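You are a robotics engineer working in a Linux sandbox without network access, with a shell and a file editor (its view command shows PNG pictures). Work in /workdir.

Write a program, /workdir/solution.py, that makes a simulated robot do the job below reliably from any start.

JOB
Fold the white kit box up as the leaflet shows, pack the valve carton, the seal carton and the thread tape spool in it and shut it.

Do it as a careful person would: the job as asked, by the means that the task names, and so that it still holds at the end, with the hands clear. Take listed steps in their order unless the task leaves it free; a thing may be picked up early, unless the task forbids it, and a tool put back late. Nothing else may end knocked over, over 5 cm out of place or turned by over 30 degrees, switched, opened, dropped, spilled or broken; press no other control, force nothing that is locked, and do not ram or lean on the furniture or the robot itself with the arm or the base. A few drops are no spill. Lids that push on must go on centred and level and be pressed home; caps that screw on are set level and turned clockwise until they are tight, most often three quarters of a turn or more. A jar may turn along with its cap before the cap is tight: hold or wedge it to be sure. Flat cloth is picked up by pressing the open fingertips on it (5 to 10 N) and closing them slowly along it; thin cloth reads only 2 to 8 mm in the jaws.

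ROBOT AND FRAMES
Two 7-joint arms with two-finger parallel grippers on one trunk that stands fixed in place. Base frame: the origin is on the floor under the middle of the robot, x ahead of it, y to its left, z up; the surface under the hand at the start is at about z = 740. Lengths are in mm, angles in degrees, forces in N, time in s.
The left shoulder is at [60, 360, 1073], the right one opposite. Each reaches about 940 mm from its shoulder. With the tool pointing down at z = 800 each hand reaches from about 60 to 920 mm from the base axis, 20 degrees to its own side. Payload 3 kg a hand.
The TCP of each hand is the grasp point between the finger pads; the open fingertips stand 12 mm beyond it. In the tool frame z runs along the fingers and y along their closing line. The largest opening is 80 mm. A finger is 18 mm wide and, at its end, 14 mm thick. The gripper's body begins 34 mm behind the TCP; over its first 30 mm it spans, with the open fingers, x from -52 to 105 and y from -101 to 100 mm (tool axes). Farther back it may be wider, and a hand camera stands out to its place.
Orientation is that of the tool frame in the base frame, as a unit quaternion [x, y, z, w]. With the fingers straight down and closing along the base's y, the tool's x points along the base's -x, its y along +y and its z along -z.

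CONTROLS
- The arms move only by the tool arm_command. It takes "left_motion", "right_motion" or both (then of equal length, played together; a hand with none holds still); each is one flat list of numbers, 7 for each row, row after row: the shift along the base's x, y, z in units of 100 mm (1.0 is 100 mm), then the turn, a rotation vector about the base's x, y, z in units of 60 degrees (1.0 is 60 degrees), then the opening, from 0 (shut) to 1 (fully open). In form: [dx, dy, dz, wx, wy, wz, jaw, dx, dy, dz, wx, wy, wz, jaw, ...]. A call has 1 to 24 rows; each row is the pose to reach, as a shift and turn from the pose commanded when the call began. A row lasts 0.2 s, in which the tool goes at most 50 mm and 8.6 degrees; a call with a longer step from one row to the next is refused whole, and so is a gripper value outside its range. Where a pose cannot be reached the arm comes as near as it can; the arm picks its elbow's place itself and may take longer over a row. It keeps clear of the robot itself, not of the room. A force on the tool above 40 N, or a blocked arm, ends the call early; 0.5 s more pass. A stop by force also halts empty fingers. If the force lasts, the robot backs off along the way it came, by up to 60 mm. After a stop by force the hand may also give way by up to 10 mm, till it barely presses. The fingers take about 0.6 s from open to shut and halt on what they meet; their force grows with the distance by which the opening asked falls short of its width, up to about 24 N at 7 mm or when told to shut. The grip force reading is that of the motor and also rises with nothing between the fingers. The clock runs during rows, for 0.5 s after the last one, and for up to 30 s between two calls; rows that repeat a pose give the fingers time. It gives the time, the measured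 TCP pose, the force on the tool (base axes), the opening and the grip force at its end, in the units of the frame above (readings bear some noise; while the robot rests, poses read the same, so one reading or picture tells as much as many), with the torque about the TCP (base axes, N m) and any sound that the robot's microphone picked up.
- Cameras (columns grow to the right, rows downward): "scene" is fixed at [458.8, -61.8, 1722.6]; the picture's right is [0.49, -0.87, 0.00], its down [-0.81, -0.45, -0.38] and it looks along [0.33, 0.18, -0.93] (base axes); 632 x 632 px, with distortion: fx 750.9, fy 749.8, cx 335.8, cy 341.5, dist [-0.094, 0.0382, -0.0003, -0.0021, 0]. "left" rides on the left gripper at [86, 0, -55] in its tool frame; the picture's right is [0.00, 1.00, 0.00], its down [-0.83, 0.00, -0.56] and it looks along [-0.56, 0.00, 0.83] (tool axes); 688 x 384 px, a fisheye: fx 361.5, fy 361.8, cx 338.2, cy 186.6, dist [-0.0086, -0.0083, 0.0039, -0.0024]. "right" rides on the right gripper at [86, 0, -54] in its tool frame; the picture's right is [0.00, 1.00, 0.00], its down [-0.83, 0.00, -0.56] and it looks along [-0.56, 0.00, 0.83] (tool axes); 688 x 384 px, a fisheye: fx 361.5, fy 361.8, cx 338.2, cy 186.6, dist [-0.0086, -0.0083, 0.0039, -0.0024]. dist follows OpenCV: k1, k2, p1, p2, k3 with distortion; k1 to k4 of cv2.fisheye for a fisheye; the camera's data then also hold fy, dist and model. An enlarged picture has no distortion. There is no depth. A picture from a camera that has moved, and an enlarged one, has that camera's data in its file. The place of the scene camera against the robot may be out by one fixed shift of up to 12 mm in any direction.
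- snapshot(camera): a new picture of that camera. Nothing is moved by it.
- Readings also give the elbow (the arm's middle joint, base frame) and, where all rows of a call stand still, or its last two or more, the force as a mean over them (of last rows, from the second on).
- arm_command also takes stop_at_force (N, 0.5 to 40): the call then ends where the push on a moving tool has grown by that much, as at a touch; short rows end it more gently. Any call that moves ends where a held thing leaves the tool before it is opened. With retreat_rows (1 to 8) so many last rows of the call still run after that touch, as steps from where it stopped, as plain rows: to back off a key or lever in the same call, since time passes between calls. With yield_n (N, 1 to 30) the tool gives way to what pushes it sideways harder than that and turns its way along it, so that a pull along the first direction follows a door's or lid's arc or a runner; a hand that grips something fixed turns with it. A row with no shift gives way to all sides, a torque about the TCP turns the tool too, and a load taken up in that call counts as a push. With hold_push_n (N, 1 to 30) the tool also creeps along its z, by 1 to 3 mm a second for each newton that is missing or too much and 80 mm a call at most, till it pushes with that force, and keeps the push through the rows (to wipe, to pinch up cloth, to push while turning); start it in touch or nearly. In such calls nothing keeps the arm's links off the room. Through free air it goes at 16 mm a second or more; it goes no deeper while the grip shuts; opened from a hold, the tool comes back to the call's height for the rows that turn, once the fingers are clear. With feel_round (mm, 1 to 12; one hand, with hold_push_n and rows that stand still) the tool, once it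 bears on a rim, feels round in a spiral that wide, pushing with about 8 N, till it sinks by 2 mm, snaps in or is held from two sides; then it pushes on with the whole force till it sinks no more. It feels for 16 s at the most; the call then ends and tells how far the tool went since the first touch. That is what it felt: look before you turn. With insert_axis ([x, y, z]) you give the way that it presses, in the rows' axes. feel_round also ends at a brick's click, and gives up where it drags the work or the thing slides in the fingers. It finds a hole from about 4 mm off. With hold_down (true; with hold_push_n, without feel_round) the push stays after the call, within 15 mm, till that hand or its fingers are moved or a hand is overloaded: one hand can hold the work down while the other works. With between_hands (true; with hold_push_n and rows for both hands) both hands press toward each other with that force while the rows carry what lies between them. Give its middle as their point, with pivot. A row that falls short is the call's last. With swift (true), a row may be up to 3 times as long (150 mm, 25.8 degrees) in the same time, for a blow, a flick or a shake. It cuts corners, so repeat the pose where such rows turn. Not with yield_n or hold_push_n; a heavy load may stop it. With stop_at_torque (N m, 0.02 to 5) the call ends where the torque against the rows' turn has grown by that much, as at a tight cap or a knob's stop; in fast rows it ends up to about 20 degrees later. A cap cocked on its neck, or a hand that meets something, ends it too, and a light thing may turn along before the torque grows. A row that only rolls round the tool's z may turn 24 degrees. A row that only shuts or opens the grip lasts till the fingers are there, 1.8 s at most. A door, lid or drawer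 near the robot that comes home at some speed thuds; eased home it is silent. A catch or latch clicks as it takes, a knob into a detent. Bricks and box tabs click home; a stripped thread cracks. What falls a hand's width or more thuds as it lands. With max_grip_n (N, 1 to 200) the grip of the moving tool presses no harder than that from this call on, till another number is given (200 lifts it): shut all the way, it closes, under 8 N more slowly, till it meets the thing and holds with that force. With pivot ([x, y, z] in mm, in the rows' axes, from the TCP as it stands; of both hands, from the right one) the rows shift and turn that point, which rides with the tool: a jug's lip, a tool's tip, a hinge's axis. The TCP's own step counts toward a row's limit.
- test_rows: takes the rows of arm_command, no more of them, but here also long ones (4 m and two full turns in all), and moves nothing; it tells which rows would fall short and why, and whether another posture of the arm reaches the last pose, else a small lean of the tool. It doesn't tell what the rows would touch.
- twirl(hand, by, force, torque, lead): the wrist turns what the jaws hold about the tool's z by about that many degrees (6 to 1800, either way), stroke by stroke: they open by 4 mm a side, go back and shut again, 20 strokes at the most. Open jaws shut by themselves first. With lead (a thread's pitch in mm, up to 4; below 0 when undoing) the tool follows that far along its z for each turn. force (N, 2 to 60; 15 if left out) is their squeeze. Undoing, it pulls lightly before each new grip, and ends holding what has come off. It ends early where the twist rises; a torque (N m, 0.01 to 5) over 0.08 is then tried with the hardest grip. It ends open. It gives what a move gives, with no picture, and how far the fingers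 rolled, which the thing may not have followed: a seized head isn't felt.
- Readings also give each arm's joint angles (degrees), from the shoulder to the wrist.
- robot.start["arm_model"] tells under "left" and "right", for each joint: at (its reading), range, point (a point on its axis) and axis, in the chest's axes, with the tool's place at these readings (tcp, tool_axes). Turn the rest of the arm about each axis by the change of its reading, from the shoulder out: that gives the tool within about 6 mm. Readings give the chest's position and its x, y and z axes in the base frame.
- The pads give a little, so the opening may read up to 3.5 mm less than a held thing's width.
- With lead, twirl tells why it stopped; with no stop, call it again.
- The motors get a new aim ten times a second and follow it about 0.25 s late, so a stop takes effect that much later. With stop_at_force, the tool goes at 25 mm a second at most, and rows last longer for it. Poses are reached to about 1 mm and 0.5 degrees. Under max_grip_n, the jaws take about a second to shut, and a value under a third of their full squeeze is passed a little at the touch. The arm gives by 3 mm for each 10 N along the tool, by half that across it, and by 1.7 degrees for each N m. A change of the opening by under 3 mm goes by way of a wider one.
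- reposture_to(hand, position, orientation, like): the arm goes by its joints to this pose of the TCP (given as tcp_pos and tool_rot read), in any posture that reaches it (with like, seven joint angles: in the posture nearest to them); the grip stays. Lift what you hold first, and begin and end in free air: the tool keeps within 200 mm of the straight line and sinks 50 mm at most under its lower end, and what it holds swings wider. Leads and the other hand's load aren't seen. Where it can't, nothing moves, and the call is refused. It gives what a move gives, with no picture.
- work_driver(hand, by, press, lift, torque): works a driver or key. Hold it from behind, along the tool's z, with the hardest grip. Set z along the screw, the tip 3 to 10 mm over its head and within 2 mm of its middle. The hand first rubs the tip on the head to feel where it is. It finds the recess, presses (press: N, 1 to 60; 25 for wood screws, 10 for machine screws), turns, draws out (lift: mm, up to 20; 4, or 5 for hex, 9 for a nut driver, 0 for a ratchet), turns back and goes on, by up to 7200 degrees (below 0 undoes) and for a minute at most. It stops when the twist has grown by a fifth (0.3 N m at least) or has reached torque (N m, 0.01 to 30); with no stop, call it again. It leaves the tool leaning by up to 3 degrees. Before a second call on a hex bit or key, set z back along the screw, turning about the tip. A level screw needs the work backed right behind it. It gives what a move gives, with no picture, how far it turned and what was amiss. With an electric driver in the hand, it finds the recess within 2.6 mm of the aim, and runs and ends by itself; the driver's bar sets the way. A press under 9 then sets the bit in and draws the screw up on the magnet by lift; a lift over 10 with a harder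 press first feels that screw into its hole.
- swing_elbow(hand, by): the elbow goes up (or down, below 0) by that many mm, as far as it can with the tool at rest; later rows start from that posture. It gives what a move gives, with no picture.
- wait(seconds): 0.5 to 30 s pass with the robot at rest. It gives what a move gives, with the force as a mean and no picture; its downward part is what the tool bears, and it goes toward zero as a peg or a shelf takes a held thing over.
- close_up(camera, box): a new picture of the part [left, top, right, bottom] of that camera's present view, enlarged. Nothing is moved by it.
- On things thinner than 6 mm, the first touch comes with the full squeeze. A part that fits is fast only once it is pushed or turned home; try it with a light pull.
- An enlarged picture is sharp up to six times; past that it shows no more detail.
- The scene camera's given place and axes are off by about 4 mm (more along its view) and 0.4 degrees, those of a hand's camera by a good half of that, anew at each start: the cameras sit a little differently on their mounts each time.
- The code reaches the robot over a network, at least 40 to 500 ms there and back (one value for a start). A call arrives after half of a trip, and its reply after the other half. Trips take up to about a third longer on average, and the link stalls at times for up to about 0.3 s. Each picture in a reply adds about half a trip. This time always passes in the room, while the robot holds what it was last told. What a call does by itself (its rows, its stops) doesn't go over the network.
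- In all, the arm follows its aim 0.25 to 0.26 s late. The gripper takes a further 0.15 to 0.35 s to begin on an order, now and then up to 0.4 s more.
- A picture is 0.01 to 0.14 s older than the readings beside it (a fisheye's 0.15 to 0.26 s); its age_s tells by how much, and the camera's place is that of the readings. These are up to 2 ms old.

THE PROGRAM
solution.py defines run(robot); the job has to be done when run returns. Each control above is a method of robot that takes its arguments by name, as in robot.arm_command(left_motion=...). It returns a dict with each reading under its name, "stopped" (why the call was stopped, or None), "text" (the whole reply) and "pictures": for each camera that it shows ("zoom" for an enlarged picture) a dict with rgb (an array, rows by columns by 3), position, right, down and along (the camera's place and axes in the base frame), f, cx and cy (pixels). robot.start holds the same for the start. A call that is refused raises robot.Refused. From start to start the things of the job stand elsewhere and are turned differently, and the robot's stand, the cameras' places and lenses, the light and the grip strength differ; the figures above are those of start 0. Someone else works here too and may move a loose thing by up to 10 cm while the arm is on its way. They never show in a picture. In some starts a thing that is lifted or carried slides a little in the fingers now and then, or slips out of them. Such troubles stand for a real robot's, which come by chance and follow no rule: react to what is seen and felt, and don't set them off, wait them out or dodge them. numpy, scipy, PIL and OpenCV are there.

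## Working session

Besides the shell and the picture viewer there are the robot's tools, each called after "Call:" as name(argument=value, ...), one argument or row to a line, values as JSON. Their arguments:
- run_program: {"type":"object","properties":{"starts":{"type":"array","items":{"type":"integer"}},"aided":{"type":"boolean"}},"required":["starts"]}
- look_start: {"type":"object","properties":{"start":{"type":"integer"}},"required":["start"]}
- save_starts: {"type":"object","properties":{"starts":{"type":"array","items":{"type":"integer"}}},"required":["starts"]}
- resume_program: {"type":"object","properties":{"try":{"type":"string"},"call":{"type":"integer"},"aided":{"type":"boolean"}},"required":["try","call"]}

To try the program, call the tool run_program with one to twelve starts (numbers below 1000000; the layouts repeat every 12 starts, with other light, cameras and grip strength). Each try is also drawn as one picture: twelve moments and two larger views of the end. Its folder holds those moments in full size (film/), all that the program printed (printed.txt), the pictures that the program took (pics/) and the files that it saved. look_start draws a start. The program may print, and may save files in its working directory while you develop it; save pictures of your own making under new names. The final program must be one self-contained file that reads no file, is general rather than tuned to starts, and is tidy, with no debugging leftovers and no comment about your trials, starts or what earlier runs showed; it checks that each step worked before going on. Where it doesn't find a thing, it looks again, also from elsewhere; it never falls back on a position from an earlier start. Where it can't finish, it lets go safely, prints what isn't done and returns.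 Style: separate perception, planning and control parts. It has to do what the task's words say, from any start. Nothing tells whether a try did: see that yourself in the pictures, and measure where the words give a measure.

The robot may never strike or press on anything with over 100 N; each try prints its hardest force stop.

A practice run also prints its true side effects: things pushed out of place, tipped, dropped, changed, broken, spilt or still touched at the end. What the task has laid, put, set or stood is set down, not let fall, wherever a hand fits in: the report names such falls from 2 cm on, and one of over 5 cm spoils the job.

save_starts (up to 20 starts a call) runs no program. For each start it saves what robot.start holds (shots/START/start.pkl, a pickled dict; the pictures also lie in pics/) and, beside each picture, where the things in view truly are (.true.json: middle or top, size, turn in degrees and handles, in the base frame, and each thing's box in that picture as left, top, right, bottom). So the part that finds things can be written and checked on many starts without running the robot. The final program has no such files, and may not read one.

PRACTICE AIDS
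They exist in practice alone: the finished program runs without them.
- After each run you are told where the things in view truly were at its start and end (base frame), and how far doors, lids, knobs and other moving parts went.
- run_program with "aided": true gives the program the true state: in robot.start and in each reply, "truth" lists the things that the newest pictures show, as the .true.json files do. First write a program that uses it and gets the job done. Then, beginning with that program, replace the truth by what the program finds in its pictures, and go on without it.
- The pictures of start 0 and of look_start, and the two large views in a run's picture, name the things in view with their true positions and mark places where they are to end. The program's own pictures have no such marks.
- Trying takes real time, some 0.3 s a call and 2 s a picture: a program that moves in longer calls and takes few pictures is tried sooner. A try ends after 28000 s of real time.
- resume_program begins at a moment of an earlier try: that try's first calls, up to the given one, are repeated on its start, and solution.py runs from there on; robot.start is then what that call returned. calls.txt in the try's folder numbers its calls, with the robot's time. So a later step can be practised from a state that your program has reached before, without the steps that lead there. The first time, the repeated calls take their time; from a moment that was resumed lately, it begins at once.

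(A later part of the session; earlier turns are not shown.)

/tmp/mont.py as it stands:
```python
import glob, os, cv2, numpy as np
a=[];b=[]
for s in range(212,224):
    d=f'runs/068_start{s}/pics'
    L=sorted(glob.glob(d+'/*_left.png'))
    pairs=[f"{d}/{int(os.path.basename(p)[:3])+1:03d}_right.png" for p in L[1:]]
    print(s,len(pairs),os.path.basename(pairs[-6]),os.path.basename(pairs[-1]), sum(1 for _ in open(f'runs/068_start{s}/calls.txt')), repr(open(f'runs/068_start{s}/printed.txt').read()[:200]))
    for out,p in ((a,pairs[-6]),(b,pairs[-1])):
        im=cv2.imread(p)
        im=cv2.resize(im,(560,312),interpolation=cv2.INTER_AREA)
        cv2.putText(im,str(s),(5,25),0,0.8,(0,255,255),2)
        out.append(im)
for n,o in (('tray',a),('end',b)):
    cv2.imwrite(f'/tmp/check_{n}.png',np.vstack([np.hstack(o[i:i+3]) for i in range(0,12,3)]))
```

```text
truly, at the start (base frame, mm): white kit box middle [722.0, 134.0, 741.0], turned -10.0 degrees; valve carton middle [878.0, -155.0, 750.0], turned -96.0 degrees; white kit box inside top [722.0, 135.0, 743.0], turned -10.0 degrees; seal carton middle [763.0, -187.0, 750.0], turned -88.0 degrees; thread tape spool middle [615.0, -186.0, 749.0], turned -95.0 degrees; white kit box left side middle [610.0, 154.0, 741.0], turned to -0.0 degrees (shut 90.0, open 0.0); white kit box left back ear middle [632.0, 270.0, 741.0], turned to 0.0 degrees (shut 90.0, open 0.0); white kit box back wall middle [743.0, 250.0, 741.0], turned to 0.0 degrees (shut 90.0, open 0.0); white kit box left front ear middle [589.0, 38.0, 741.0], turned to -0.0 degrees (shut 90.0, open 0.0); white kit box left lid wing middle [663.0, 383.0, 741.0], turned to 0.0 degrees (shut 90.0, open 0.0); white kit box front wall middle [700.0,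 17.0, 741.0], turned to -0.0 degrees (shut 90.0, open 0.0); white kit box lid middle [763.0, 361.0, 741.0], turned to -0.0 degrees (shut 90.0, open 0.0); white kit box wall top middle [695.0, -12.0, 741.0], turned to 0.0 degrees (shut 90.0, open 0.0); white kit box right side middle [833.0, 113.0, 741.0], turned to -0.0 degrees (shut 90.0, open 0.0); white kit box right back ear middle [854.0, 229.0, 741.0], turned to 0.0 degrees (shut 90.0, open 0.0); white kit box inner wall middle [689.0, -41.0, 741.0], turned to 0.0 degrees (shut 90.0, open 0.0)
truly, at the end (base frame, mm): white kit box wall top middle [644.0, -22.0, 795.0], turned to 81.6 degrees (shut 90.0, open 0.0); white kit box front wall middle [644.0, -25.0, 768.0], turned to 89.5 degrees (shut 90.0, open 0.0); white kit box inner wall middle [644.0, -18.0, 769.0], turned to 97.5 degrees (shut 90.0, open 0.0); white kit box lid flap middle [644.0, -13.0, 768.0], turned to 86.2 degrees (shut 90.0, open 0.0); white kit box back wall middle [644.0, 159.0, 768.0], turned to 88.0 degrees (shut 90.0, open 0.0); white kit box lid middle [644.0, 74.0, 792.0], turned to 93.6 degrees (shut 90.0, open 0.0); white kit box left lid wing middle [562.0, 71.0, 771.0], turned to 88.1 degrees (shut 90.0, open 0.0); white kit box left side middle [558.0, 67.0, 768.0], turned to 89.9 degrees (shut 90.0, open 0.0); white kit box right side middle [731.0, 67.0, 768.0], turned to 89.5 degrees (shut 90.0, open 0.0)
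truly, parts that move: white kit box left side turns from 90 (shut) to 0 (open) degrees: -0 at the start, -2.3 to 150.8 on the way, 89.9 at the end; white kit box left back ear turns from 90 (shut) to 0 (open) degrees: 0 at the start, -38.5 to 147.7 on the way, 89.9 at the end; white kit box back wall turns from 90 (shut) to 0 (open) degrees: 0 at the start, -0.7 to 90.5 on the way, 88 at the end; white kit box left front ear turns from 90 (shut) to 0 (open) degrees: -0 at the start, -38 to 147.9 on the way, 89.6 at the end; white kit box left lid wing turns from 90 (shut) to 0 (open) degrees: 0 at the start, 0 to 109.5 on the way, 88.1 at the end; white kit box front wall turns from 90 (shut) to 0 (open) degrees: -0 at the start, -0.1 to 90.5 on the way, 89.5 at the end; white kit box lid turns from 90 (shut) to 0 (open) degrees: -0 at the start, -1.5 to 93.6 on the way, 93.6 at the end; white kit box wall top turns from 90 (shut) to 0 (open) degrees: 0 at the start, 0 to 97.2 on the way, 81.6 at the end

start 216: the program ran to its end; ended at 1006 s after 415 calls; force stops 0; side effects: none; picture: runs/068_start216/film.png
truly, at the start (base frame, mm): white kit box middle [703.0, 132.0, 741.0], turned 4.0 degrees; valve carton middle [878.0, -72.0, 750.0], turned -50.0 degrees; white kit box inside top [703.0, 134.0, 743.0], turned 4.0 degrees; seal carton middle [789.0, -182.0, 750.0], turned -87.0 degrees; thread tape spool middle [663.0, -193.0, 749.0], turned -80.0 degrees; white kit box left back ear middle [582.0, 242.0, 741.0], turned to 0.0 degrees (shut 90.0, open 0.0); white kit box left side middle [590.0, 124.0, 741.0], turned to -0.0 degrees (shut 90.0, open 0.0); white kit box left lid wing middle [584.0, 359.0, 741.0], turned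 to 0.0 degrees (shut 90.0, open 0.0); white kit box back wall middle [694.0, 250.0, 741.0], turned to 0.0 degrees (shut 90.0, open 0.0); white kit box lid middle [687.0, 363.0, 741.0], turned to -0.0 degrees (shut 90.0, open 0.0); white kit box left front ear middle [598.0, 7.0, 741.0], turned to -0.0 degrees (shut 90.0, open 0.0); white kit box right back ear middle [807.0, 257.0, 741.0], turned to 0.0 degrees (shut 90.0, open 0.0); white kit box front wall middle [711.0, 14.0, 741.0], turned to -0.0 degrees (shut 90.0, open 0.0); white kit box right side middle [816.0, 140.0, 741.0], turned to -0.0 degrees (shut 90.0, open 0.0); white kit box right lid wing middle [789.0, 373.0, 741.0], turned to 0.0 degrees (shut 90.0, open 0.0); white kit box lid flap middle [679.0, 471.0, 741.0], turned to -0.0 degrees (shut 90.0, open 0.0)
truly, at the end (base frame, mm): white kit box wall top middle [643.0, -19.0, 795.0], turned to 79.6 degrees (shut 90.0, open 0.0); white kit box front wall middle [643.0, -23.0, 768.0], turned to 89.6 degrees (shut 90.0, open 0.0); white kit box inner wall middle [643.0, -16.0, 770.0], turned to 99.5 degrees (shut 90.0, open 0.0); white kit box lid flap middle [643.0, -11.0, 769.0], turned to 86.2 degrees (shut 90.0, open 0.0); white kit box back wall middle [643.0, 162.0, 768.0], turned to 87.7 degrees (shut 90.0, open 0.0); white kit box lid middle [643.0, 76.0, 793.0], turned to 93.6 degrees (shut 90.0, open 0.0); white kit box left lid wing middle [560.0, 73.0, 772.0], turned to 88.0 degrees (shut 90.0, open 0.0); white kit box left side middle [556.0, 69.0, 768.0], turned to 89.8 degrees (shut 90.0, open 0.0); white kit box right side middle [730.0, 69.0, 768.0], turned to 89.6 degrees (shut 90.0, open 0.0); kit box leaflet middle [987.0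, 218.0, 873.0], turned -92.0 degrees
truly, parts that move: white kit box left back ear turns from 90 (shut) to 0 (open) degrees: 0 at the start, -44.7 to 148 on the way, 89.5 at the end; white kit box left side turns from 90 (shut) to 0 (open) degrees: -0 at the start, -0.7 to 152.4 on the way, 89.8 at the end; white kit box left lid wing turns from 90 (shut) to 0 (open) degrees: 0 at the start, 0 to 108.4 on the way, 88 at the end; white kit box back wall turns from 90 (shut) to 0 (open) degrees: 0 at the start, -0.3 to 90.5 on the way, 87.7 at the end; white kit box lid turns from 90 (shut) to 0 (open) degrees: -0 at the start, -1.9 to 93.6 on the way, 93.6 at the end; white kit box left front ear turns from 90 (shut) to 0 (open) degrees: -0 at the start, -44.3 to 147.7 on the way, 89.6 at the end; white kit box right back ear turns from 90 (shut) to 0 (open) degrees: 0 at the start, -28.9 to 148 on the way, 89.5 at the end; white kit box front wall turns from 90 (shut) to 0 (open) degrees: -0 at the start, -0 to 90.5 on the way, 89.6 at the end

start 217: the program ran to its end; ended at 1097 s after 429 calls; force stops 0; side effects: none; picture: runs/068_start217/film.png
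truly, at the start (base frame, mm): white kit box middle [663.0, 141.0, 741.0], turned 15.0 degrees; valve carton middle [850.0, -106.0, 750.0], turned -79.0 degrees; white kit box inside top [662.0, 142.0, 743.0], turned 15.0 degrees; seal carton middle [762.0, -113.0, 750.0], turned -107.0 degrees; thread tape spool middle [681.0, -159.0, 749.0], turned -98.0 degrees; white kit box back wall middle [632.0, 255.0, 741.0], turned to 0.0 degrees (shut 90.0, open 0.0); white kit box right back ear middle [742.0, 283.0, 741.0], turned to 0.0 degrees (shut 90.0, open 0.0); white kit box left front ear middle [584.0, -2.0, 741.0], turned to -0.0 degrees (shut 90.0, open 0.0); white kit box lid middle [603.0, 364.0, 741.0], turned to -0.0 degrees (shut 90.0, open 0.0); white kit box left back ear middle [523.0, 225.0, 741.0], turned to 0.0 degrees (shut 90.0, open 0.0); white kit box right side middle [772.0, 170.0, 741.0], turned to -0.0 degrees (shut 90.0, open 0.0); white kit box right lid wing middle [702.0, 394.0, 741.0], turned to 0.0 degrees (shut 90.0, open 0.0); white kit box left side middle [553.0, 112.0, 741.0], turned to -0.0 degrees (shut 90.0, open 0.0); white kit box inner wall middle [708.0, -31.0, 741.0], turned to 0.0 degrees (shut 90.0, open 0.0); white kit box left lid wing middle [503.0, 341.0, 741.0], turned to 0.0 degrees (shut 90.0, open 0.0); white kit box wall top middle [701.0, -2.0, 741.0], turned to 0.0 degrees (shut 90.0, open 0.0)
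truly, at the end (base frame, mm): white kit box wall top middle [644.0, -12.0, 795.0], turned to 81.0 degrees (shut 90.0, open 0.0); white kit box front wall middle [644.0, -15.0, 768.0], turned to 89.5 degrees (shut 90.0, open 0.0); white kit box inner wall middle [644.0, -8.0, 769.0], turned to 98.1 degrees (shut 90.0, open 0.0); white kit box lid flap middle [644.0, -4.0, 768.0], turned to 87.4 degrees (shut 90.0, open 0.0); white kit box back wall middle [643.0, 169.0, 768.0], turned to 88.8 degrees (shut 90.0, open 0.0); white kit box lid middle [644.0, 83.0, 792.0], turned to 92.6 degrees (shut 90.0, open 0.0); white kit box left lid wing middle [561.0, 80.0, 771.0], turned to 88.0 degrees (shut 90.0, open 0.0); white kit box left side middle [557.0, 76.0, 768.0], turned to 89.8 degrees (shut 90.0, open 0.0); white kit box right side middle [731.0, 77.0, 768.0], turned to 89.4 degrees (shut 90.0, open 0.0)
truly, parts that move: white kit box back wall turns from 90 (shut) to 0 (open) degrees: 0 at the start, -0.4 to 90.4 on the way, 88.8 at the end; white kit box right back ear turns from 90 (shut) to 0 (open) degrees: 0 at the start, -31.5 to 147.5 on the way, 89.5 at the end; white kit box left front ear turns from 90 (shut) to 0 (open) degrees: -0 at the start, -39.3 to 148.1 on the way, 89.6 at the end; white kit box lid turns from 90 (shut) to 0 (open) degrees: -0 at the start, -2 to 92.6 on the way, 92.6 at the end; white kit box left back ear turns from 90 (shut) to 0 (open) degrees: 0 at the start, -39.7 to 148.1 on the way, 89.5 at the end; white kit box right side turns from 90 (shut) to 0 (open) degrees: -0 at the start, -0 to 149.1 on the way, 89.4 at the end; white kit box right lid wing turns from 90 (shut) to 0 (open) degrees: 0 at the start, 0 to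 99.7 on the way, 88 at the end; white kit box left side turns from 90 (shut) to 0 (open) degrees: -0 at the start, -2.1 to 151.1 on the way, 89.8 at the end

start 218: the program ran to its end; ended at 1011 s after 468 calls; force stops 0; side effects: none; picture: runs/068_start218/film.png
truly, at the start (base frame, mm): white kit box middle [721.0, 161.0, 741.0], turned -7.0 degrees; valve carton middle [879.0, -146.0, 750.0], turned -59.0 degrees; white kit box inside top [721.0, 162.0, 743.0], turned -7.0 degrees; seal carton middle [764.0, -115.0, 750.0], turned -74.0 degrees; thread tape spool middle [657.0, -157.0, 749.0], turned -48.0 degrees; white kit box left side middle [608.0, 174.0, 741.0], turned to -0.0 degrees (shut 90.0, open 0.0); white kit box left back ear middle [622.0, 290.0, 741.0], turned to 0.0 degrees (shut 90.0, open 0.0); white kit box back wall middle [735.0, 278.0, 741.0], turned to -0.0 degrees (shut 90.0, open 0.0); white kit box left front ear middle [595.0, 57.0, 741.0], turned to -0.0 degrees (shut 90.0, open 0.0); white kit box left lid wing middle [646.0, 406.0, 741.0], turned to 0.0 degrees (shut 90.0, open 0.0); white kit box front wall middle [707.0, 43.0, 741.0], turned to -0.0 degrees (shut 90.0, open 0.0); white kit box lid middle [748.0, 390.0, 741.0], turned to -0.0 degrees (shut 90.0, open 0.0); white kit box wall top middle [703.0, 13.0, 741.0], turned to 0.0 degrees (shut 90.0, open 0.0); white kit box inner wall middle [700.0, -16.0, 741.0], turned to 0.0 degrees (shut 90.0, open 0.0); white kit box right side middle [833.0, 147.0, 741.0], turned to -0.0 degrees (shut 90.0, open 0.0); white kit box right back ear middle [847.0, 264.0, 741.0], turned to 0.0 degrees (shut 90.0, open 0.0)
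truly, at the end (base frame, mm): white kit box wall top middle [645.0, -17.0, 795.0], turned to 80.3 degrees (shut 90.0, open 0.0); white kit box front wall middle [645.0, -21.0, 768.0], turned to 89.6 degrees (shut 90.0, open 0.0); white kit box inner wall middle [645.0, -13.0, 770.0], turned to 98.8 degrees (shut 90.0, open 0.0); white kit box lid flap middle [645.0, -10.0, 768.0], turned to 88.0 degrees (shut 90.0, open 0.0); white kit box back wall middle [644.0, 163.0, 768.0], turned to 89.4 degrees (shut 90.0, open 0.0); white kit box lid middle [645.0, 77.0, 792.0], turned to 92.1 degrees (shut 90.0, open 0.0); white kit box left lid wing middle [562.0, 73.0, 771.0], turned to 88.1 degrees (shut 90.0, open 0.0); white kit box left side middle [558.0, 71.0, 768.0], turned to 90.1 degrees (shut 90.0, open 0.0); white kit box right side middle [732.0, 72.0, 768.0], turned to 89.6 degrees (shut 90.0, open 0.0); kit box leaflet middle [993.0, 153.0, 873.0], turned -96.0 degrees
truly, parts that move: white kit box left side turns from 90 (shut) to 0 (open) degrees: -0 at the start, -2.3 to 152.1 on the way, 90.1 at the end; white kit box left back ear turns from 90 (shut) to 0 (open) degrees: 0 at the start, -43.3 to 147.6 on the way, 89.6 at the end; white kit box back wall turns from 90 (shut) to 0 (open) degrees: -0 at the start, -0.4 to 90.5 on the way, 89.4 at the end; white kit box left front ear turns from 90 (shut) to 0 (open) degrees: -0 at the start, -42.9 to 148.4 on the way, 89.6 at the end; white kit box left lid wing turns from 90 (shut) to 0 (open) degrees: 0 at the start, 0 to 105.1 on the way, 88.1 at the end; white kit box front wall turns from 90 (shut) to 0 (open) degrees: -0 at the start, -0.2 to 90.5 on the way, 89.6 at the end; white kit box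 lid turns from 90 (shut) to 0 (open) degrees: -0 at the start, -1.6 to 92.1 on the way, 92.1 at the end; white kit box wall top turns from 90 (shut) to 0 (open) degrees: 0 at the start, 0 to 97.1 on the way, 80.3 at the end
Setback in the step 'pack the valve carton': there is nothing under the fingers
Setback in the step 'pack the thread tape spool': stopped in row 3 (right hand): the held thing left the tool; the commanded pose is now the measured one

start 219: the program ran to its end; ended at 990 s after 439 calls; force stops 0; side effects: none; picture: runs/068_start219/film.png
truly, at the start (base frame, mm): white kit box middle [703.0, 162.0, 741.0], turned 24.0 degrees; valve carton middle [843.0, -149.0, 750.0], turned -60.0 degrees; white kit box inside top [703.0, 164.0, 743.0], turned 24.0 degrees; seal carton middle [715.0, -105.0, 750.0], turned -107.0 degrees; thread tape spool middle [709.0, -192.0, 749.0], turned -99.0 degrees; white kit box left back ear middle [553.0, 224.0, 741.0], turned to 0.0 degrees (shut 90.0, open 0.0); white kit box left lid wing middle [515.0, 335.0, 741.0], turned to 0.0 degrees (shut 90.0, open 0.0); white kit box left side middle [600.0, 116.0, 741.0], turned to -0.0 degrees (shut 90.0, open 0.0); white kit box back wall middle [656.0, 270.0, 741.0], turned to -0.0 degrees (shut 90.0, open 0.0); white kit box lid middle [610.0, 374.0, 741.0], turned to -0.0 degrees (shut 90.0, open 0.0); white kit box left front ear middle [648.0, 9.0, 741.0], turned to -0.0 degrees (shut 90.0, open 0.0); white kit box lid flap middle [566.0, 473.0, 741.0], turned to 0.0 degrees (shut 90.0, open 0.0); white kit box right back ear middle [759.0, 315.0, 741.0], turned to 0.0 degrees (shut 90.0, open 0.0); white kit box right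 lid wing middle [703.0, 418.0, 741.0], turned to 0.0 degrees (shut 90.0, open 0.0); white kit box front wall middle [751.0, 54.0, 741.0], turned to -0.0 degrees (shut 90.0, open 0.0); white kit box right side middle [807.0, 208.0, 741.0], turned to -0.0 degrees (shut 90.0, open 0.0)
truly, at the end (base frame, mm): white kit box wall top middle [643.0, -14.0, 795.0], turned to 80.7 degrees (shut 90.0, open 0.0); white kit box front wall middle [643.0, -18.0, 768.0], turned to 89.5 degrees (shut 90.0, open 0.0); white kit box inner wall middle [643.0, -11.0, 769.0], turned to 98.4 degrees (shut 90.0, open 0.0); white kit box lid flap middle [643.0, -6.0, 769.0], turned to 87.4 degrees (shut 90.0, open 0.0); white kit box back wall middle [642.0, 166.0, 768.0], turned to 88.7 degrees (shut 90.0, open 0.0); white kit box lid middle [642.0, 80.0, 793.0], turned to 92.6 degrees (shut 90.0, open 0.0); white kit box left lid wing middle [560.0, 77.0, 772.0], turned to 88.1 degrees (shut 90.0, open 0.0); white kit box left side middle [556.0, 74.0, 768.0], turned to 90.1 degrees (shut 90.0, open 0.0); white kit box right lid wing middle [725.0, 78.0, 772.0], turned to 88.0 degrees (shut 90.0, open 0.0); white kit box right side middle [729.0, 75.0, 768.0], turned to 89.7 degrees (shut 90.0, open 0.0); kit box leaflet middle [988.0, 336.0, 873.0], turned -87.0 degrees
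truly, parts that move: white kit box left back ear turns from 90 (shut) to 0 (open) degrees: 0 at the start, -39.5 to 148.1 on the way, 89.5 at the end; white kit box left lid wing turns from 90 (shut) to 0 (open) degrees: 0 at the start, -0.1 to 105.6 on the way, 88.1 at the end; white kit box left side turns from 90 (shut) to 0 (open) degrees: -0 at the start, -1.8 to 151.1 on the way, 90.1 at the end; white kit box back wall turns from 90 (shut) to 0 (open) degrees: -0 at the start, -0.7 to 90.5 on the way, 88.7 at the end; white kit box lid turns from 90 (shut) to 0 (open) degrees: -0 at the start, -1.5 to 92.6 on the way, 92.6 at the end; white kit box left front ear turns from 90 (shut) to 0 (open) degrees: -0 at the start, -39.1 to 147.9 on the way, 89.6 at the end; white kit box lid flap turns from 90 (shut) to 0 (open) degrees: 0 at the start, -0.1 to 117.9 on the way, 87.4 at the end; white kit box right back ear turns from 90 (shut) to 0 (open) degrees: 0 at the start, -31.3 to 148.5 on the way, 89.5 at the end

start 220: the program ran to its end; ended at 986 s after 436 calls; force stops 0; side effects: none; picture: runs/068_start220/film.png
truly, at the start (base frame, mm): white kit box middle [666.0, 99.0, 741.0], turned 2.0 degrees; valve carton middle [850.0, -210.0, 750.0], turned -75.0 degrees; white kit box inside top [666.0, 101.0, 743.0], turned 2.0 degrees; seal carton middle [740.0, -174.0, 750.0], turned -72.0 degrees; thread tape spool middle [636.0, -191.0, 749.0], turned -74.0 degrees; white kit box left back ear middle [548.0, 212.0, 741.0], turned to 0.0 degrees (shut 90.0, open 0.0); white kit box left lid wing middle [554.0, 330.0, 741.0], turned to 0.0 degrees (shut 90.0, open 0.0); white kit box back wall middle [661.0, 217.0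, 741.0], turned to 0.0 degrees (shut 90.0, open 0.0); white kit box lid middle [657.0, 330.0, 741.0], turned to -0.0 degrees (shut 90.0, open 0.0); white kit box left side middle [553.0, 95.0, 741.0], turned to -0.0 degrees (shut 90.0, open 0.0); white kit box lid flap middle [653.0, 438.0, 741.0], turned to -0.0 degrees (shut 90.0, open 0.0); white kit box right lid wing middle [760.0, 337.0, 741.0], turned to 0.0 degrees (shut 90.0, open 0.0); white kit box right back ear middle [774.0, 221.0, 741.0], turned to 0.0 degrees (shut 90.0, open 0.0); white kit box right side middle [779.0, 103.0, 741.0], turned to -0.0 degrees (shut 90.0, open 0.0); white kit box left front ear middle [557.0, -23.0, 741.0], turned to -0.0 degrees (shut 90.0, open 0.0); white kit box front wall middle [670.0, -19.0, 741.0], turned to -0.0 degrees (shut 90.0, open 0.0)
truly, at the end (base frame, mm): white kit box middle [643.0, 66.0, 741.0], turned 0.0 degrees; white kit box wall top middle [643.0, -23.0, 795.0], turned to 81.4 degrees (shut 90.0, open 0.0); white kit box front wall middle [643.0, -26.0, 768.0], turned to 89.5 degrees (shut 90.0, open 0.0); white kit box inner wall middle [643.0, -19.0, 769.0], turned to 97.7 degrees (shut 90.0, open 0.0); white kit box lid flap middle [643.0, -14.0, 768.0], turned to 86.3 degrees (shut 90.0, open 0.0); white kit box back wall middle [643.0, 159.0, 768.0], turned to 87.8 degrees (shut 90.0, open 0.0); white kit box lid middle [643.0, 73.0, 792.0], turned to 93.5 degrees (shut 90.0, open 0.0); white kit box left lid wing middle [560.0, 70.0, 772.0], turned to 88.1 degrees (shut 90.0, open 0.0); white kit box left side middle [556.0, 66.0, 768.0], turned to 90.0 degrees (shut 90.0, open 0.0); white kit box right side middle [730.0, 66.0,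 768.0], turned to 89.6 degrees (shut 90.0, open 0.0)
truly, parts that move: white kit box left back ear turns from 90 (shut) to 0 (open) degrees: 0 at the start, -41.2 to 148.6 on the way, 89.5 at the end; white kit box left lid wing turns from 90 (shut) to 0 (open) degrees: 0 at the start, 0 to 110.9 on the way, 88.1 at the end; white kit box back wall turns from 90 (shut) to 0 (open) degrees: 0 at the start, -0.8 to 90.4 on the way, 87.8 at the end; white kit box lid turns from 90 (shut) to 0 (open) degrees: -0 at the start, -1.8 to 93.5 on the way, 93.5 at the end; white kit box left side turns from 90 (shut) to 0 (open) degrees: -0 at the start, -1.7 to 151.5 on the way, 90 at the end; white kit box lid flap turns from 90 (shut) to 0 (open) degrees: -0 at the start, -0.4 to 117.2 on the way, 86.3 at the end; white kit box right lid wing turns from 90 (shut) to 0 (open) degrees: 0 at the start, 0 to 99.2 on the way, 88 at the end; white kit box right back ear turns from 90 (shut) to 0 (open) degrees: 0 at the start, -36.5 to 147.8 on the way, 89.5 at the end

start 221: the program ran to its end; ended at 929 s after 419 calls; force stops 0; side effects: none; picture: runs/068_start221/film.png
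truly, at the start (base frame, mm): white kit box middle [664.0, 154.0, 741.0], turned -6.0 degrees; valve carton middle [822.0, -124.0, 750.0], turned -102.0 degrees; white kit box inside top [665.0, 156.0, 743.0], turned -6.0 degrees; seal carton middle [737.0, -137.0, 750.0], turned -102.0 degrees; thread tape spool middle [643.0, -190.0, 749.0], turned -74.0 degrees; white kit box left back ear middle [564.0, 283.0, 741.0], turned to 0.0 degrees (shut 90.0, open 0.0); white kit box left side middle [552.0, 166.0, 741.0], turned to -0.0 degrees (shut 90.0, open 0.0); white kit box left lid wing middle [586.0, 398.0, 741.0], turned to 0.0 degrees (shut 90.0, open 0.0); white kit box back wall middle [676.0, 272.0, 741.0], turned to -0.0 degrees (shut 90.0, open 0.0); white kit box left front ear middle [540.0, 49.0, 741.0], turned to -0.0 degrees (shut 90.0, open 0.0); white kit box inner wall middle [646.0, -22.0, 741.0], turned to 0.0 degrees (shut 90.0, open 0.0); white kit box lid middle [688.0, 384.0, 741.0], turned to -0.0 degrees (shut 90.0, open 0.0); white kit box wall top middle [649.0, 7.0, 741.0], turned to 0.0 degrees (shut 90.0, open 0.0); white kit box front wall middle [652.0, 37.0, 741.0], turned to -0.0 degrees (shut 90.0, open 0.0); white kit box right back ear middle [789.0, 260.0, 741.0], turned to 0.0 degrees (shut 90.0, open 0.0); white kit box right side middle [777.0, 143.0, 741.0], turned to -0.0 degrees (shut 90.0, open 0.0)
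truly, at the end (base frame, mm): white kit box wall top middle [642.0, -20.0, 795.0], turned to 80.3 degrees (shut 90.0, open 0.0); white kit box front wall middle [642.0, -23.0, 768.0], turned to 89.6 degrees (shut 90.0, open 0.0); white kit box inner wall middle [642.0, -16.0, 770.0], turned to 98.8 degrees (shut 90.0, open 0.0); white kit box lid flap middle [642.0, -11.0, 769.0], turned to 86.2 degrees (shut 90.0, open 0.0); white kit box back wall middle [643.0, 162.0, 768.0], turned to 87.7 degrees (shut 90.0, open 0.0); white kit box lid middle [643.0, 76.0, 793.0], turned to 93.6 degrees (shut 90.0, open 0.0); white kit box left lid wing middle [560.0, 73.0, 772.0], turned to 88.1 degrees (shut 90.0, open 0.0); white kit box left side middle [556.0, 69.0, 768.0], turned to 90.0 degrees (shut 90.0, open 0.0); white kit box right side middle [729.0, 68.0, 768.0], turned to 89.8 degrees (shut 90.0, open 0.0)
truly, parts that move: white kit box left back ear turns from 90 (shut) to 0 (open) degrees: 0 at the start, -42.4 to 148.5 on the way, 89.5 at the end; white kit box left side turns from 90 (shut) to 0 (open) degrees: -0 at the start, -1.8 to 151.8 on the way, 90 at the end; white kit box left lid wing turns from 90 (shut) to 0 (open) degrees: 0 at the start, 0 to 107.4 on the way, 88.1 at the end; white kit box back wall turns from 90 (shut) to 0 (open) degrees: -0 at the start, -0.4 to 90.5 on the way, 87.7 at the end; white kit box left front ear turns from 90 (shut) to 0 (open) degrees: -0 at the start, -42 to 147.6 on the way, 89.6 at the end; white kit box inner wall turns from 90 (shut) to 0 (open) degrees: 0 at the start, 0 to 109.6 on the way, 98.8 at the end; white kit box lid turns from 90 (shut) to 0 (open) degrees: -0 at the start, -3.1 to 93.6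 on the way, 93.6 at the end; white kit box wall top turns from 90 (shut) to 0 (open) degrees: 0 at the start, 0 to 96.9 on the way, 80.3 at the end

start 222: the program ran to its end; ended at 1074 s after 463 calls; force stops 0; side effects: none; picture: runs/068_start222/film.png
truly, at the start (base frame, mm): white kit box middle [658.0, 163.0, 741.0], turned -1.0 degrees; valve carton middle [820.0, -192.0, 750.0], turned -110.0 degrees; white kit box inside top [658.0, 164.0, 743.0], turned -1.0 degrees; seal carton middle [819.0, -68.0, 750.0], turned -98.0 degrees; thread tape spool middle [716.0, -223.0, 749.0], turned -52.0 degrees; white kit box left side middle [545.0, 166.0, 741.0], turned to -0.0 degrees (shut 90.0, open 0.0); white kit box left back ear middle [548.0, 283.0, 741.0], turned to 0.0 degrees (shut 90.0, open 0.0); white kit box back wall middle [661.0, 281.0, 741.0], turned to -0.0 degrees (shut 90.0, open 0.0); white kit box left front ear middle [542.0, 48.0, 741.0], turned to -0.0 degrees (shut 90.0, open 0.0); white kit box front wall middle [655.0, 44.0, 741.0], turned to -0.0 degrees (shut 90.0, open 0.0); white kit box left lid wing middle [561.0, 400.0, 741.0], turned to 0.0 degrees (shut 90.0, open 0.0); white kit box inner wall middle [653.0, -15.0, 741.0], turned to 0.0 degrees (shut 90.0, open 0.0); white kit box wall top middle [654.0, 14.0, 741.0], turned to 0.0 degrees (shut 90.0, open 0.0); white kit box lid middle [664.0, 394.0, 741.0], turned to -0.0 degrees (shut 90.0, open 0.0); white kit box right side middle [771.0, 160.0, 741.0], turned to -0.0 degrees (shut 90.0, open 0.0); white kit box right back ear middle [774.0, 277.0, 741.0], turned to 0.0 degrees (shut 90.0, open 0.0)
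truly, at the end (base frame, mm): white kit box middle [643.0, 71.0, 741.0], turned 0.0 degrees; white kit box wall top middle [644.0, -18.0, 795.0], turned to 81.9 degrees (shut 90.0, open 0.0); white kit box front wall middle [644.0, -21.0, 768.0], turned to 89.5 degrees (shut 90.0, open 0.0); white kit box inner wall middle [644.0, -14.0, 769.0], turned to 97.2 degrees (shut 90.0, open 0.0); white kit box back wall middle [643.0, 164.0, 768.0], turned to 87.9 degrees (shut 90.0, open 0.0); white kit box lid flap middle [644.0, -9.0, 767.0], turned to 86.0 degrees (shut 90.0, open 0.0); white kit box lid middle [643.0, 78.0, 792.0], turned to 93.8 degrees (shut 90.0, open 0.0); white kit box left lid wing middle [561.0, 75.0, 771.0], turned to 88.1 degrees (shut 90.0, open 0.0); white kit box left side middle [557.0, 71.0, 768.0], turned to 90.1 degrees (shut 90.0, open 0.0); white kit box right side middle [730.0, 71.0, 768.0], turned to 89.8 degrees (shut 90.0, open 0.0)
truly, parts that move: white kit box left side turns from 90 (shut) to 0 (open) degrees: -0 at the start, -2.6 to 151.1 on the way, 90.1 at the end; white kit box left back ear turns from 90 (shut) to 0 (open) degrees: 0 at the start, -39.9 to 148.5 on the way, 89.5 at the end; white kit box back wall turns from 90 (shut) to 0 (open) degrees: -0 at the start, -0.3 to 90.5 on the way, 87.9 at the end; white kit box left front ear turns from 90 (shut) to 0 (open) degrees: -0 at the start, -39.5 to 147.4 on the way, 89.6 at the end; white kit box front wall turns from 90 (shut) to 0 (open) degrees: -0 at the start, -0 to 90.5 on the way, 89.5 at the end; white kit box left lid wing turns from 90 (shut) to 0 (open) degrees: 0 at the start, -0.1 to 103.2 on the way, 88.1 at the end; white kit box inner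 wall turns from 90 (shut) to 0 (open) degrees: 0 at the start, 0 to 99.8 on the way, 97.2 at the end; white kit box wall top turns from 90 (shut) to 0 (open) degrees: 0 at the start, 0 to 97.1 on the way, 81.9 at the end
Setback in the step 'pack the seal carton': stopped in row 12 (right hand): the held thing left the tool; the commanded pose is now the measured one
Setback in the step 'pack the seal carton': stopped in row 3 (right hand): the held thing left the tool; the commanded pose is now the measured one

start 223: the program ran to its end; ended at 903 s after 415 calls; force stops 0; side effects: none; picture: runs/068_start223/film.png
truly, at the start (base frame, mm): white kit box middle [685.0, 105.0, 741.0], turned -13.0 degrees; valve carton middle [827.0, -122.0, 750.0], turned -108.0 degrees; white kit box inside top [686.0, 106.0, 743.0], turned -13.0 degrees; seal carton middle [709.0, -171.0, 750.0], turned -104.0 degrees; thread tape spool middle [586.0, -158.0, 749.0], turned -82.0 degrees; white kit box left back ear middle [602.0, 245.0, 741.0], turned to 0.0 degrees (shut 90.0, open 0.0); white kit box back wall middle [712.0, 220.0, 741.0], turned to 0.0 degrees (shut 90.0, open 0.0); white kit box left side middle [575.0, 130.0, 741.0], turned to -0.0 degrees (shut 90.0, open 0.0); white kit box left lid wing middle [638.0, 356.0, 741.0], turned to 0.0 degrees (shut 90.0, open 0.0); white kit box lid middle [737.0, 330.0, 741.0], turned to -0.0 degrees (shut 90.0, open 0.0); white kit box right back ear middle [822.0, 194.0, 741.0], turned to 0.0 degrees (shut 90.0, open 0.0); white kit box right side middle [796.0, 79.0, 741.0], turned to -0.0 degrees (shut 90.0, open 0.0); white kit box right lid wing middle [838.0, 310.0, 741.0],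 turned to 0.0 degrees (shut 90.0, open 0.0); white kit box left front ear middle [549.0, 15.0, 741.0], turned to -0.0 degrees (shut 90.0, open 0.0); white kit box front wall middle [659.0, -11.0, 741.0], turned to -0.0 degrees (shut 90.0, open 0.0); white kit box lid flap middle [762.0, 435.0, 741.0], turned to -0.0 degrees (shut 90.0, open 0.0)
truly, at the end (base frame, mm): white kit box wall top middle [642.0, -19.0, 795.0], turned to 80.5 degrees (shut 90.0, open 0.0); white kit box front wall middle [642.0, -22.0, 768.0], turned to 89.5 degrees (shut 90.0, open 0.0); white kit box inner wall middle [642.0, -15.0, 769.0], turned to 98.7 degrees (shut 90.0, open 0.0); white kit box lid flap middle [642.0, -11.0, 769.0], turned to 88.0 degrees (shut 90.0, open 0.0); white kit box back wall middle [642.0, 161.0, 768.0], turned to 89.1 degrees (shut 90.0, open 0.0); white kit box lid middle [642.0, 75.0, 793.0], turned to 92.1 degrees (shut 90.0, open 0.0); white kit box left lid wing middle [559.0, 72.0, 772.0], turned to 88.1 degrees (shut 90.0, open 0.0); white kit box left side middle [555.0, 69.0, 768.0], turned to 90.0 degrees (shut 90.0, open 0.0); white kit box right side middle [729.0, 70.0, 768.0], turned to 89.5 degrees (shut 90.0, open 0.0)
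truly, parts that move: white kit box left back ear turns from 90 (shut) to 0 (open) degrees: 0 at the start, -40.3 to 148.5 on the way, 89.6 at the end; white kit box back wall turns from 90 (shut) to 0 (open) degrees: 0 at the start, -0.4 to 90.4 on the way, 89.1 at the end; white kit box left side turns from 90 (shut) to 0 (open) degrees: -0 at the start, -1.6 to 151.3 on the way, 90 at the end; white kit box left lid wing turns from 90 (shut) to 0 (open) degrees: 0 at the start, -0.3 to 101.7 on the way, 88.1 at the end; white kit box lid turns from 90 (shut) to 0 (open) degrees: -0 at the start, -1.5 to 92.1 on the way, 92.1 at the end; white kit box right back ear turns from 90 (shut) to 0 (open) degrees: 0 at the start, -31.9 to 148 on the way, 90 at the end; white kit box right side turns from 90 (shut) to 0 (open) degrees: -0 at the start, -0 to 149.2 on the way, 89.5 at the end; white kit box right lid wing turns from 90 (shut) to 0 (open) degrees: 0 at the start, 0 to 99.6 on the way, 88 at the end
```

```bash
cd /workdir && cmp solution.py runs/068_start212/solution.py && echo same; sed -i 's/range(200,212)/range(212,224)/; s/067_/068_/g' /tmp/mont.py && ./P /tmp/mont.py
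cat > /tmp/mslip.py <<'EOF'
import glob, os, cv2, numpy as np
for s in (218,222):
    d=f'runs/068_start{s}/pics'
    L={int(os.path.basename(p)[:3]) for p in glob.glob(d+'/*_left.png')}
    R=sorted(int(os.path.basename(p)[:3]) for p in glob.glob(d+'/*_right.png'))
    solo=[n for n in R if n and n-1 not in L and n-2 not in L]
    ns=[n for n in R if solo[0]<=n<=solo[-1]+12]
    o=[]
    for n in ns:
        im=cv2.resize(cv2.imread(f'{d}/{n:03d}_right.png'),(344,192),interpolation=cv2.INTER_AREA)
        cv2.putText(im,str(n),(5,20),0,0.6,(0,255,255),2); o.append(im)
    while len(o)%5: o.append(np.zeros_like(o[0]))
    cv2.imwrite(f'/tmp/check_{s}.png',np.vstack([np.hstack(o[i:i+5]) for i in range(0,len(o),5)]))
EOF
./P /tmp/mslip.py; grep -n "^CARRY_HEIGHT\|^GRIP_HEIGHT\|^RIM\|^LOWEST_IN_TRAY" solution.py
```

```text
same
212 28 403_right.png 465_right.png 414 ''
213 29 417_right.png 478_right.png 428 ''
214 28 394_right.png 456_right.png 406 ''
215 29 418_right.png 482_right.png 431 ''
216 28 406_right.png 468_right.png 415 ''
217 29 421_right.png 482_right.png 429 ''
218 31 458_right.png 521_right.png 468 "Setback in the step 'pack the valve carton': there is nothing under the fingers\nSetback in the step 'pack the thread tape spool': stopped in row 3 (right hand): the held thing left the tool; the comma"
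219 31 429_right.png 491_right.png 439 ''
220 28 425_right.png 488_right.png 436 ''
221 29 408_right.png 471_right.png 419 ''
222 30 453_right.png 517_right.png 463 "Setback in the step 'pack the seal carton': stopped in row 12 (right hand): the held thing left the tool; the commanded pose is now the measured one\nSetback in the step 'pack the seal carton': stopped"
223 29 402_right.png 466_right.png 415 ''
135:RIM = 56.0  # the height of the folded tray
909:GRIP_HEIGHT = 8.5  # of the fingertips above the underside of a thing
910:CARRY_HEIGHT = 78.0  # of the fingertips, with the thing clear of the rim
911:LOWEST_IN_TRAY = 12.0  # of the fingertips, with the gripper's body clear of the rim
```

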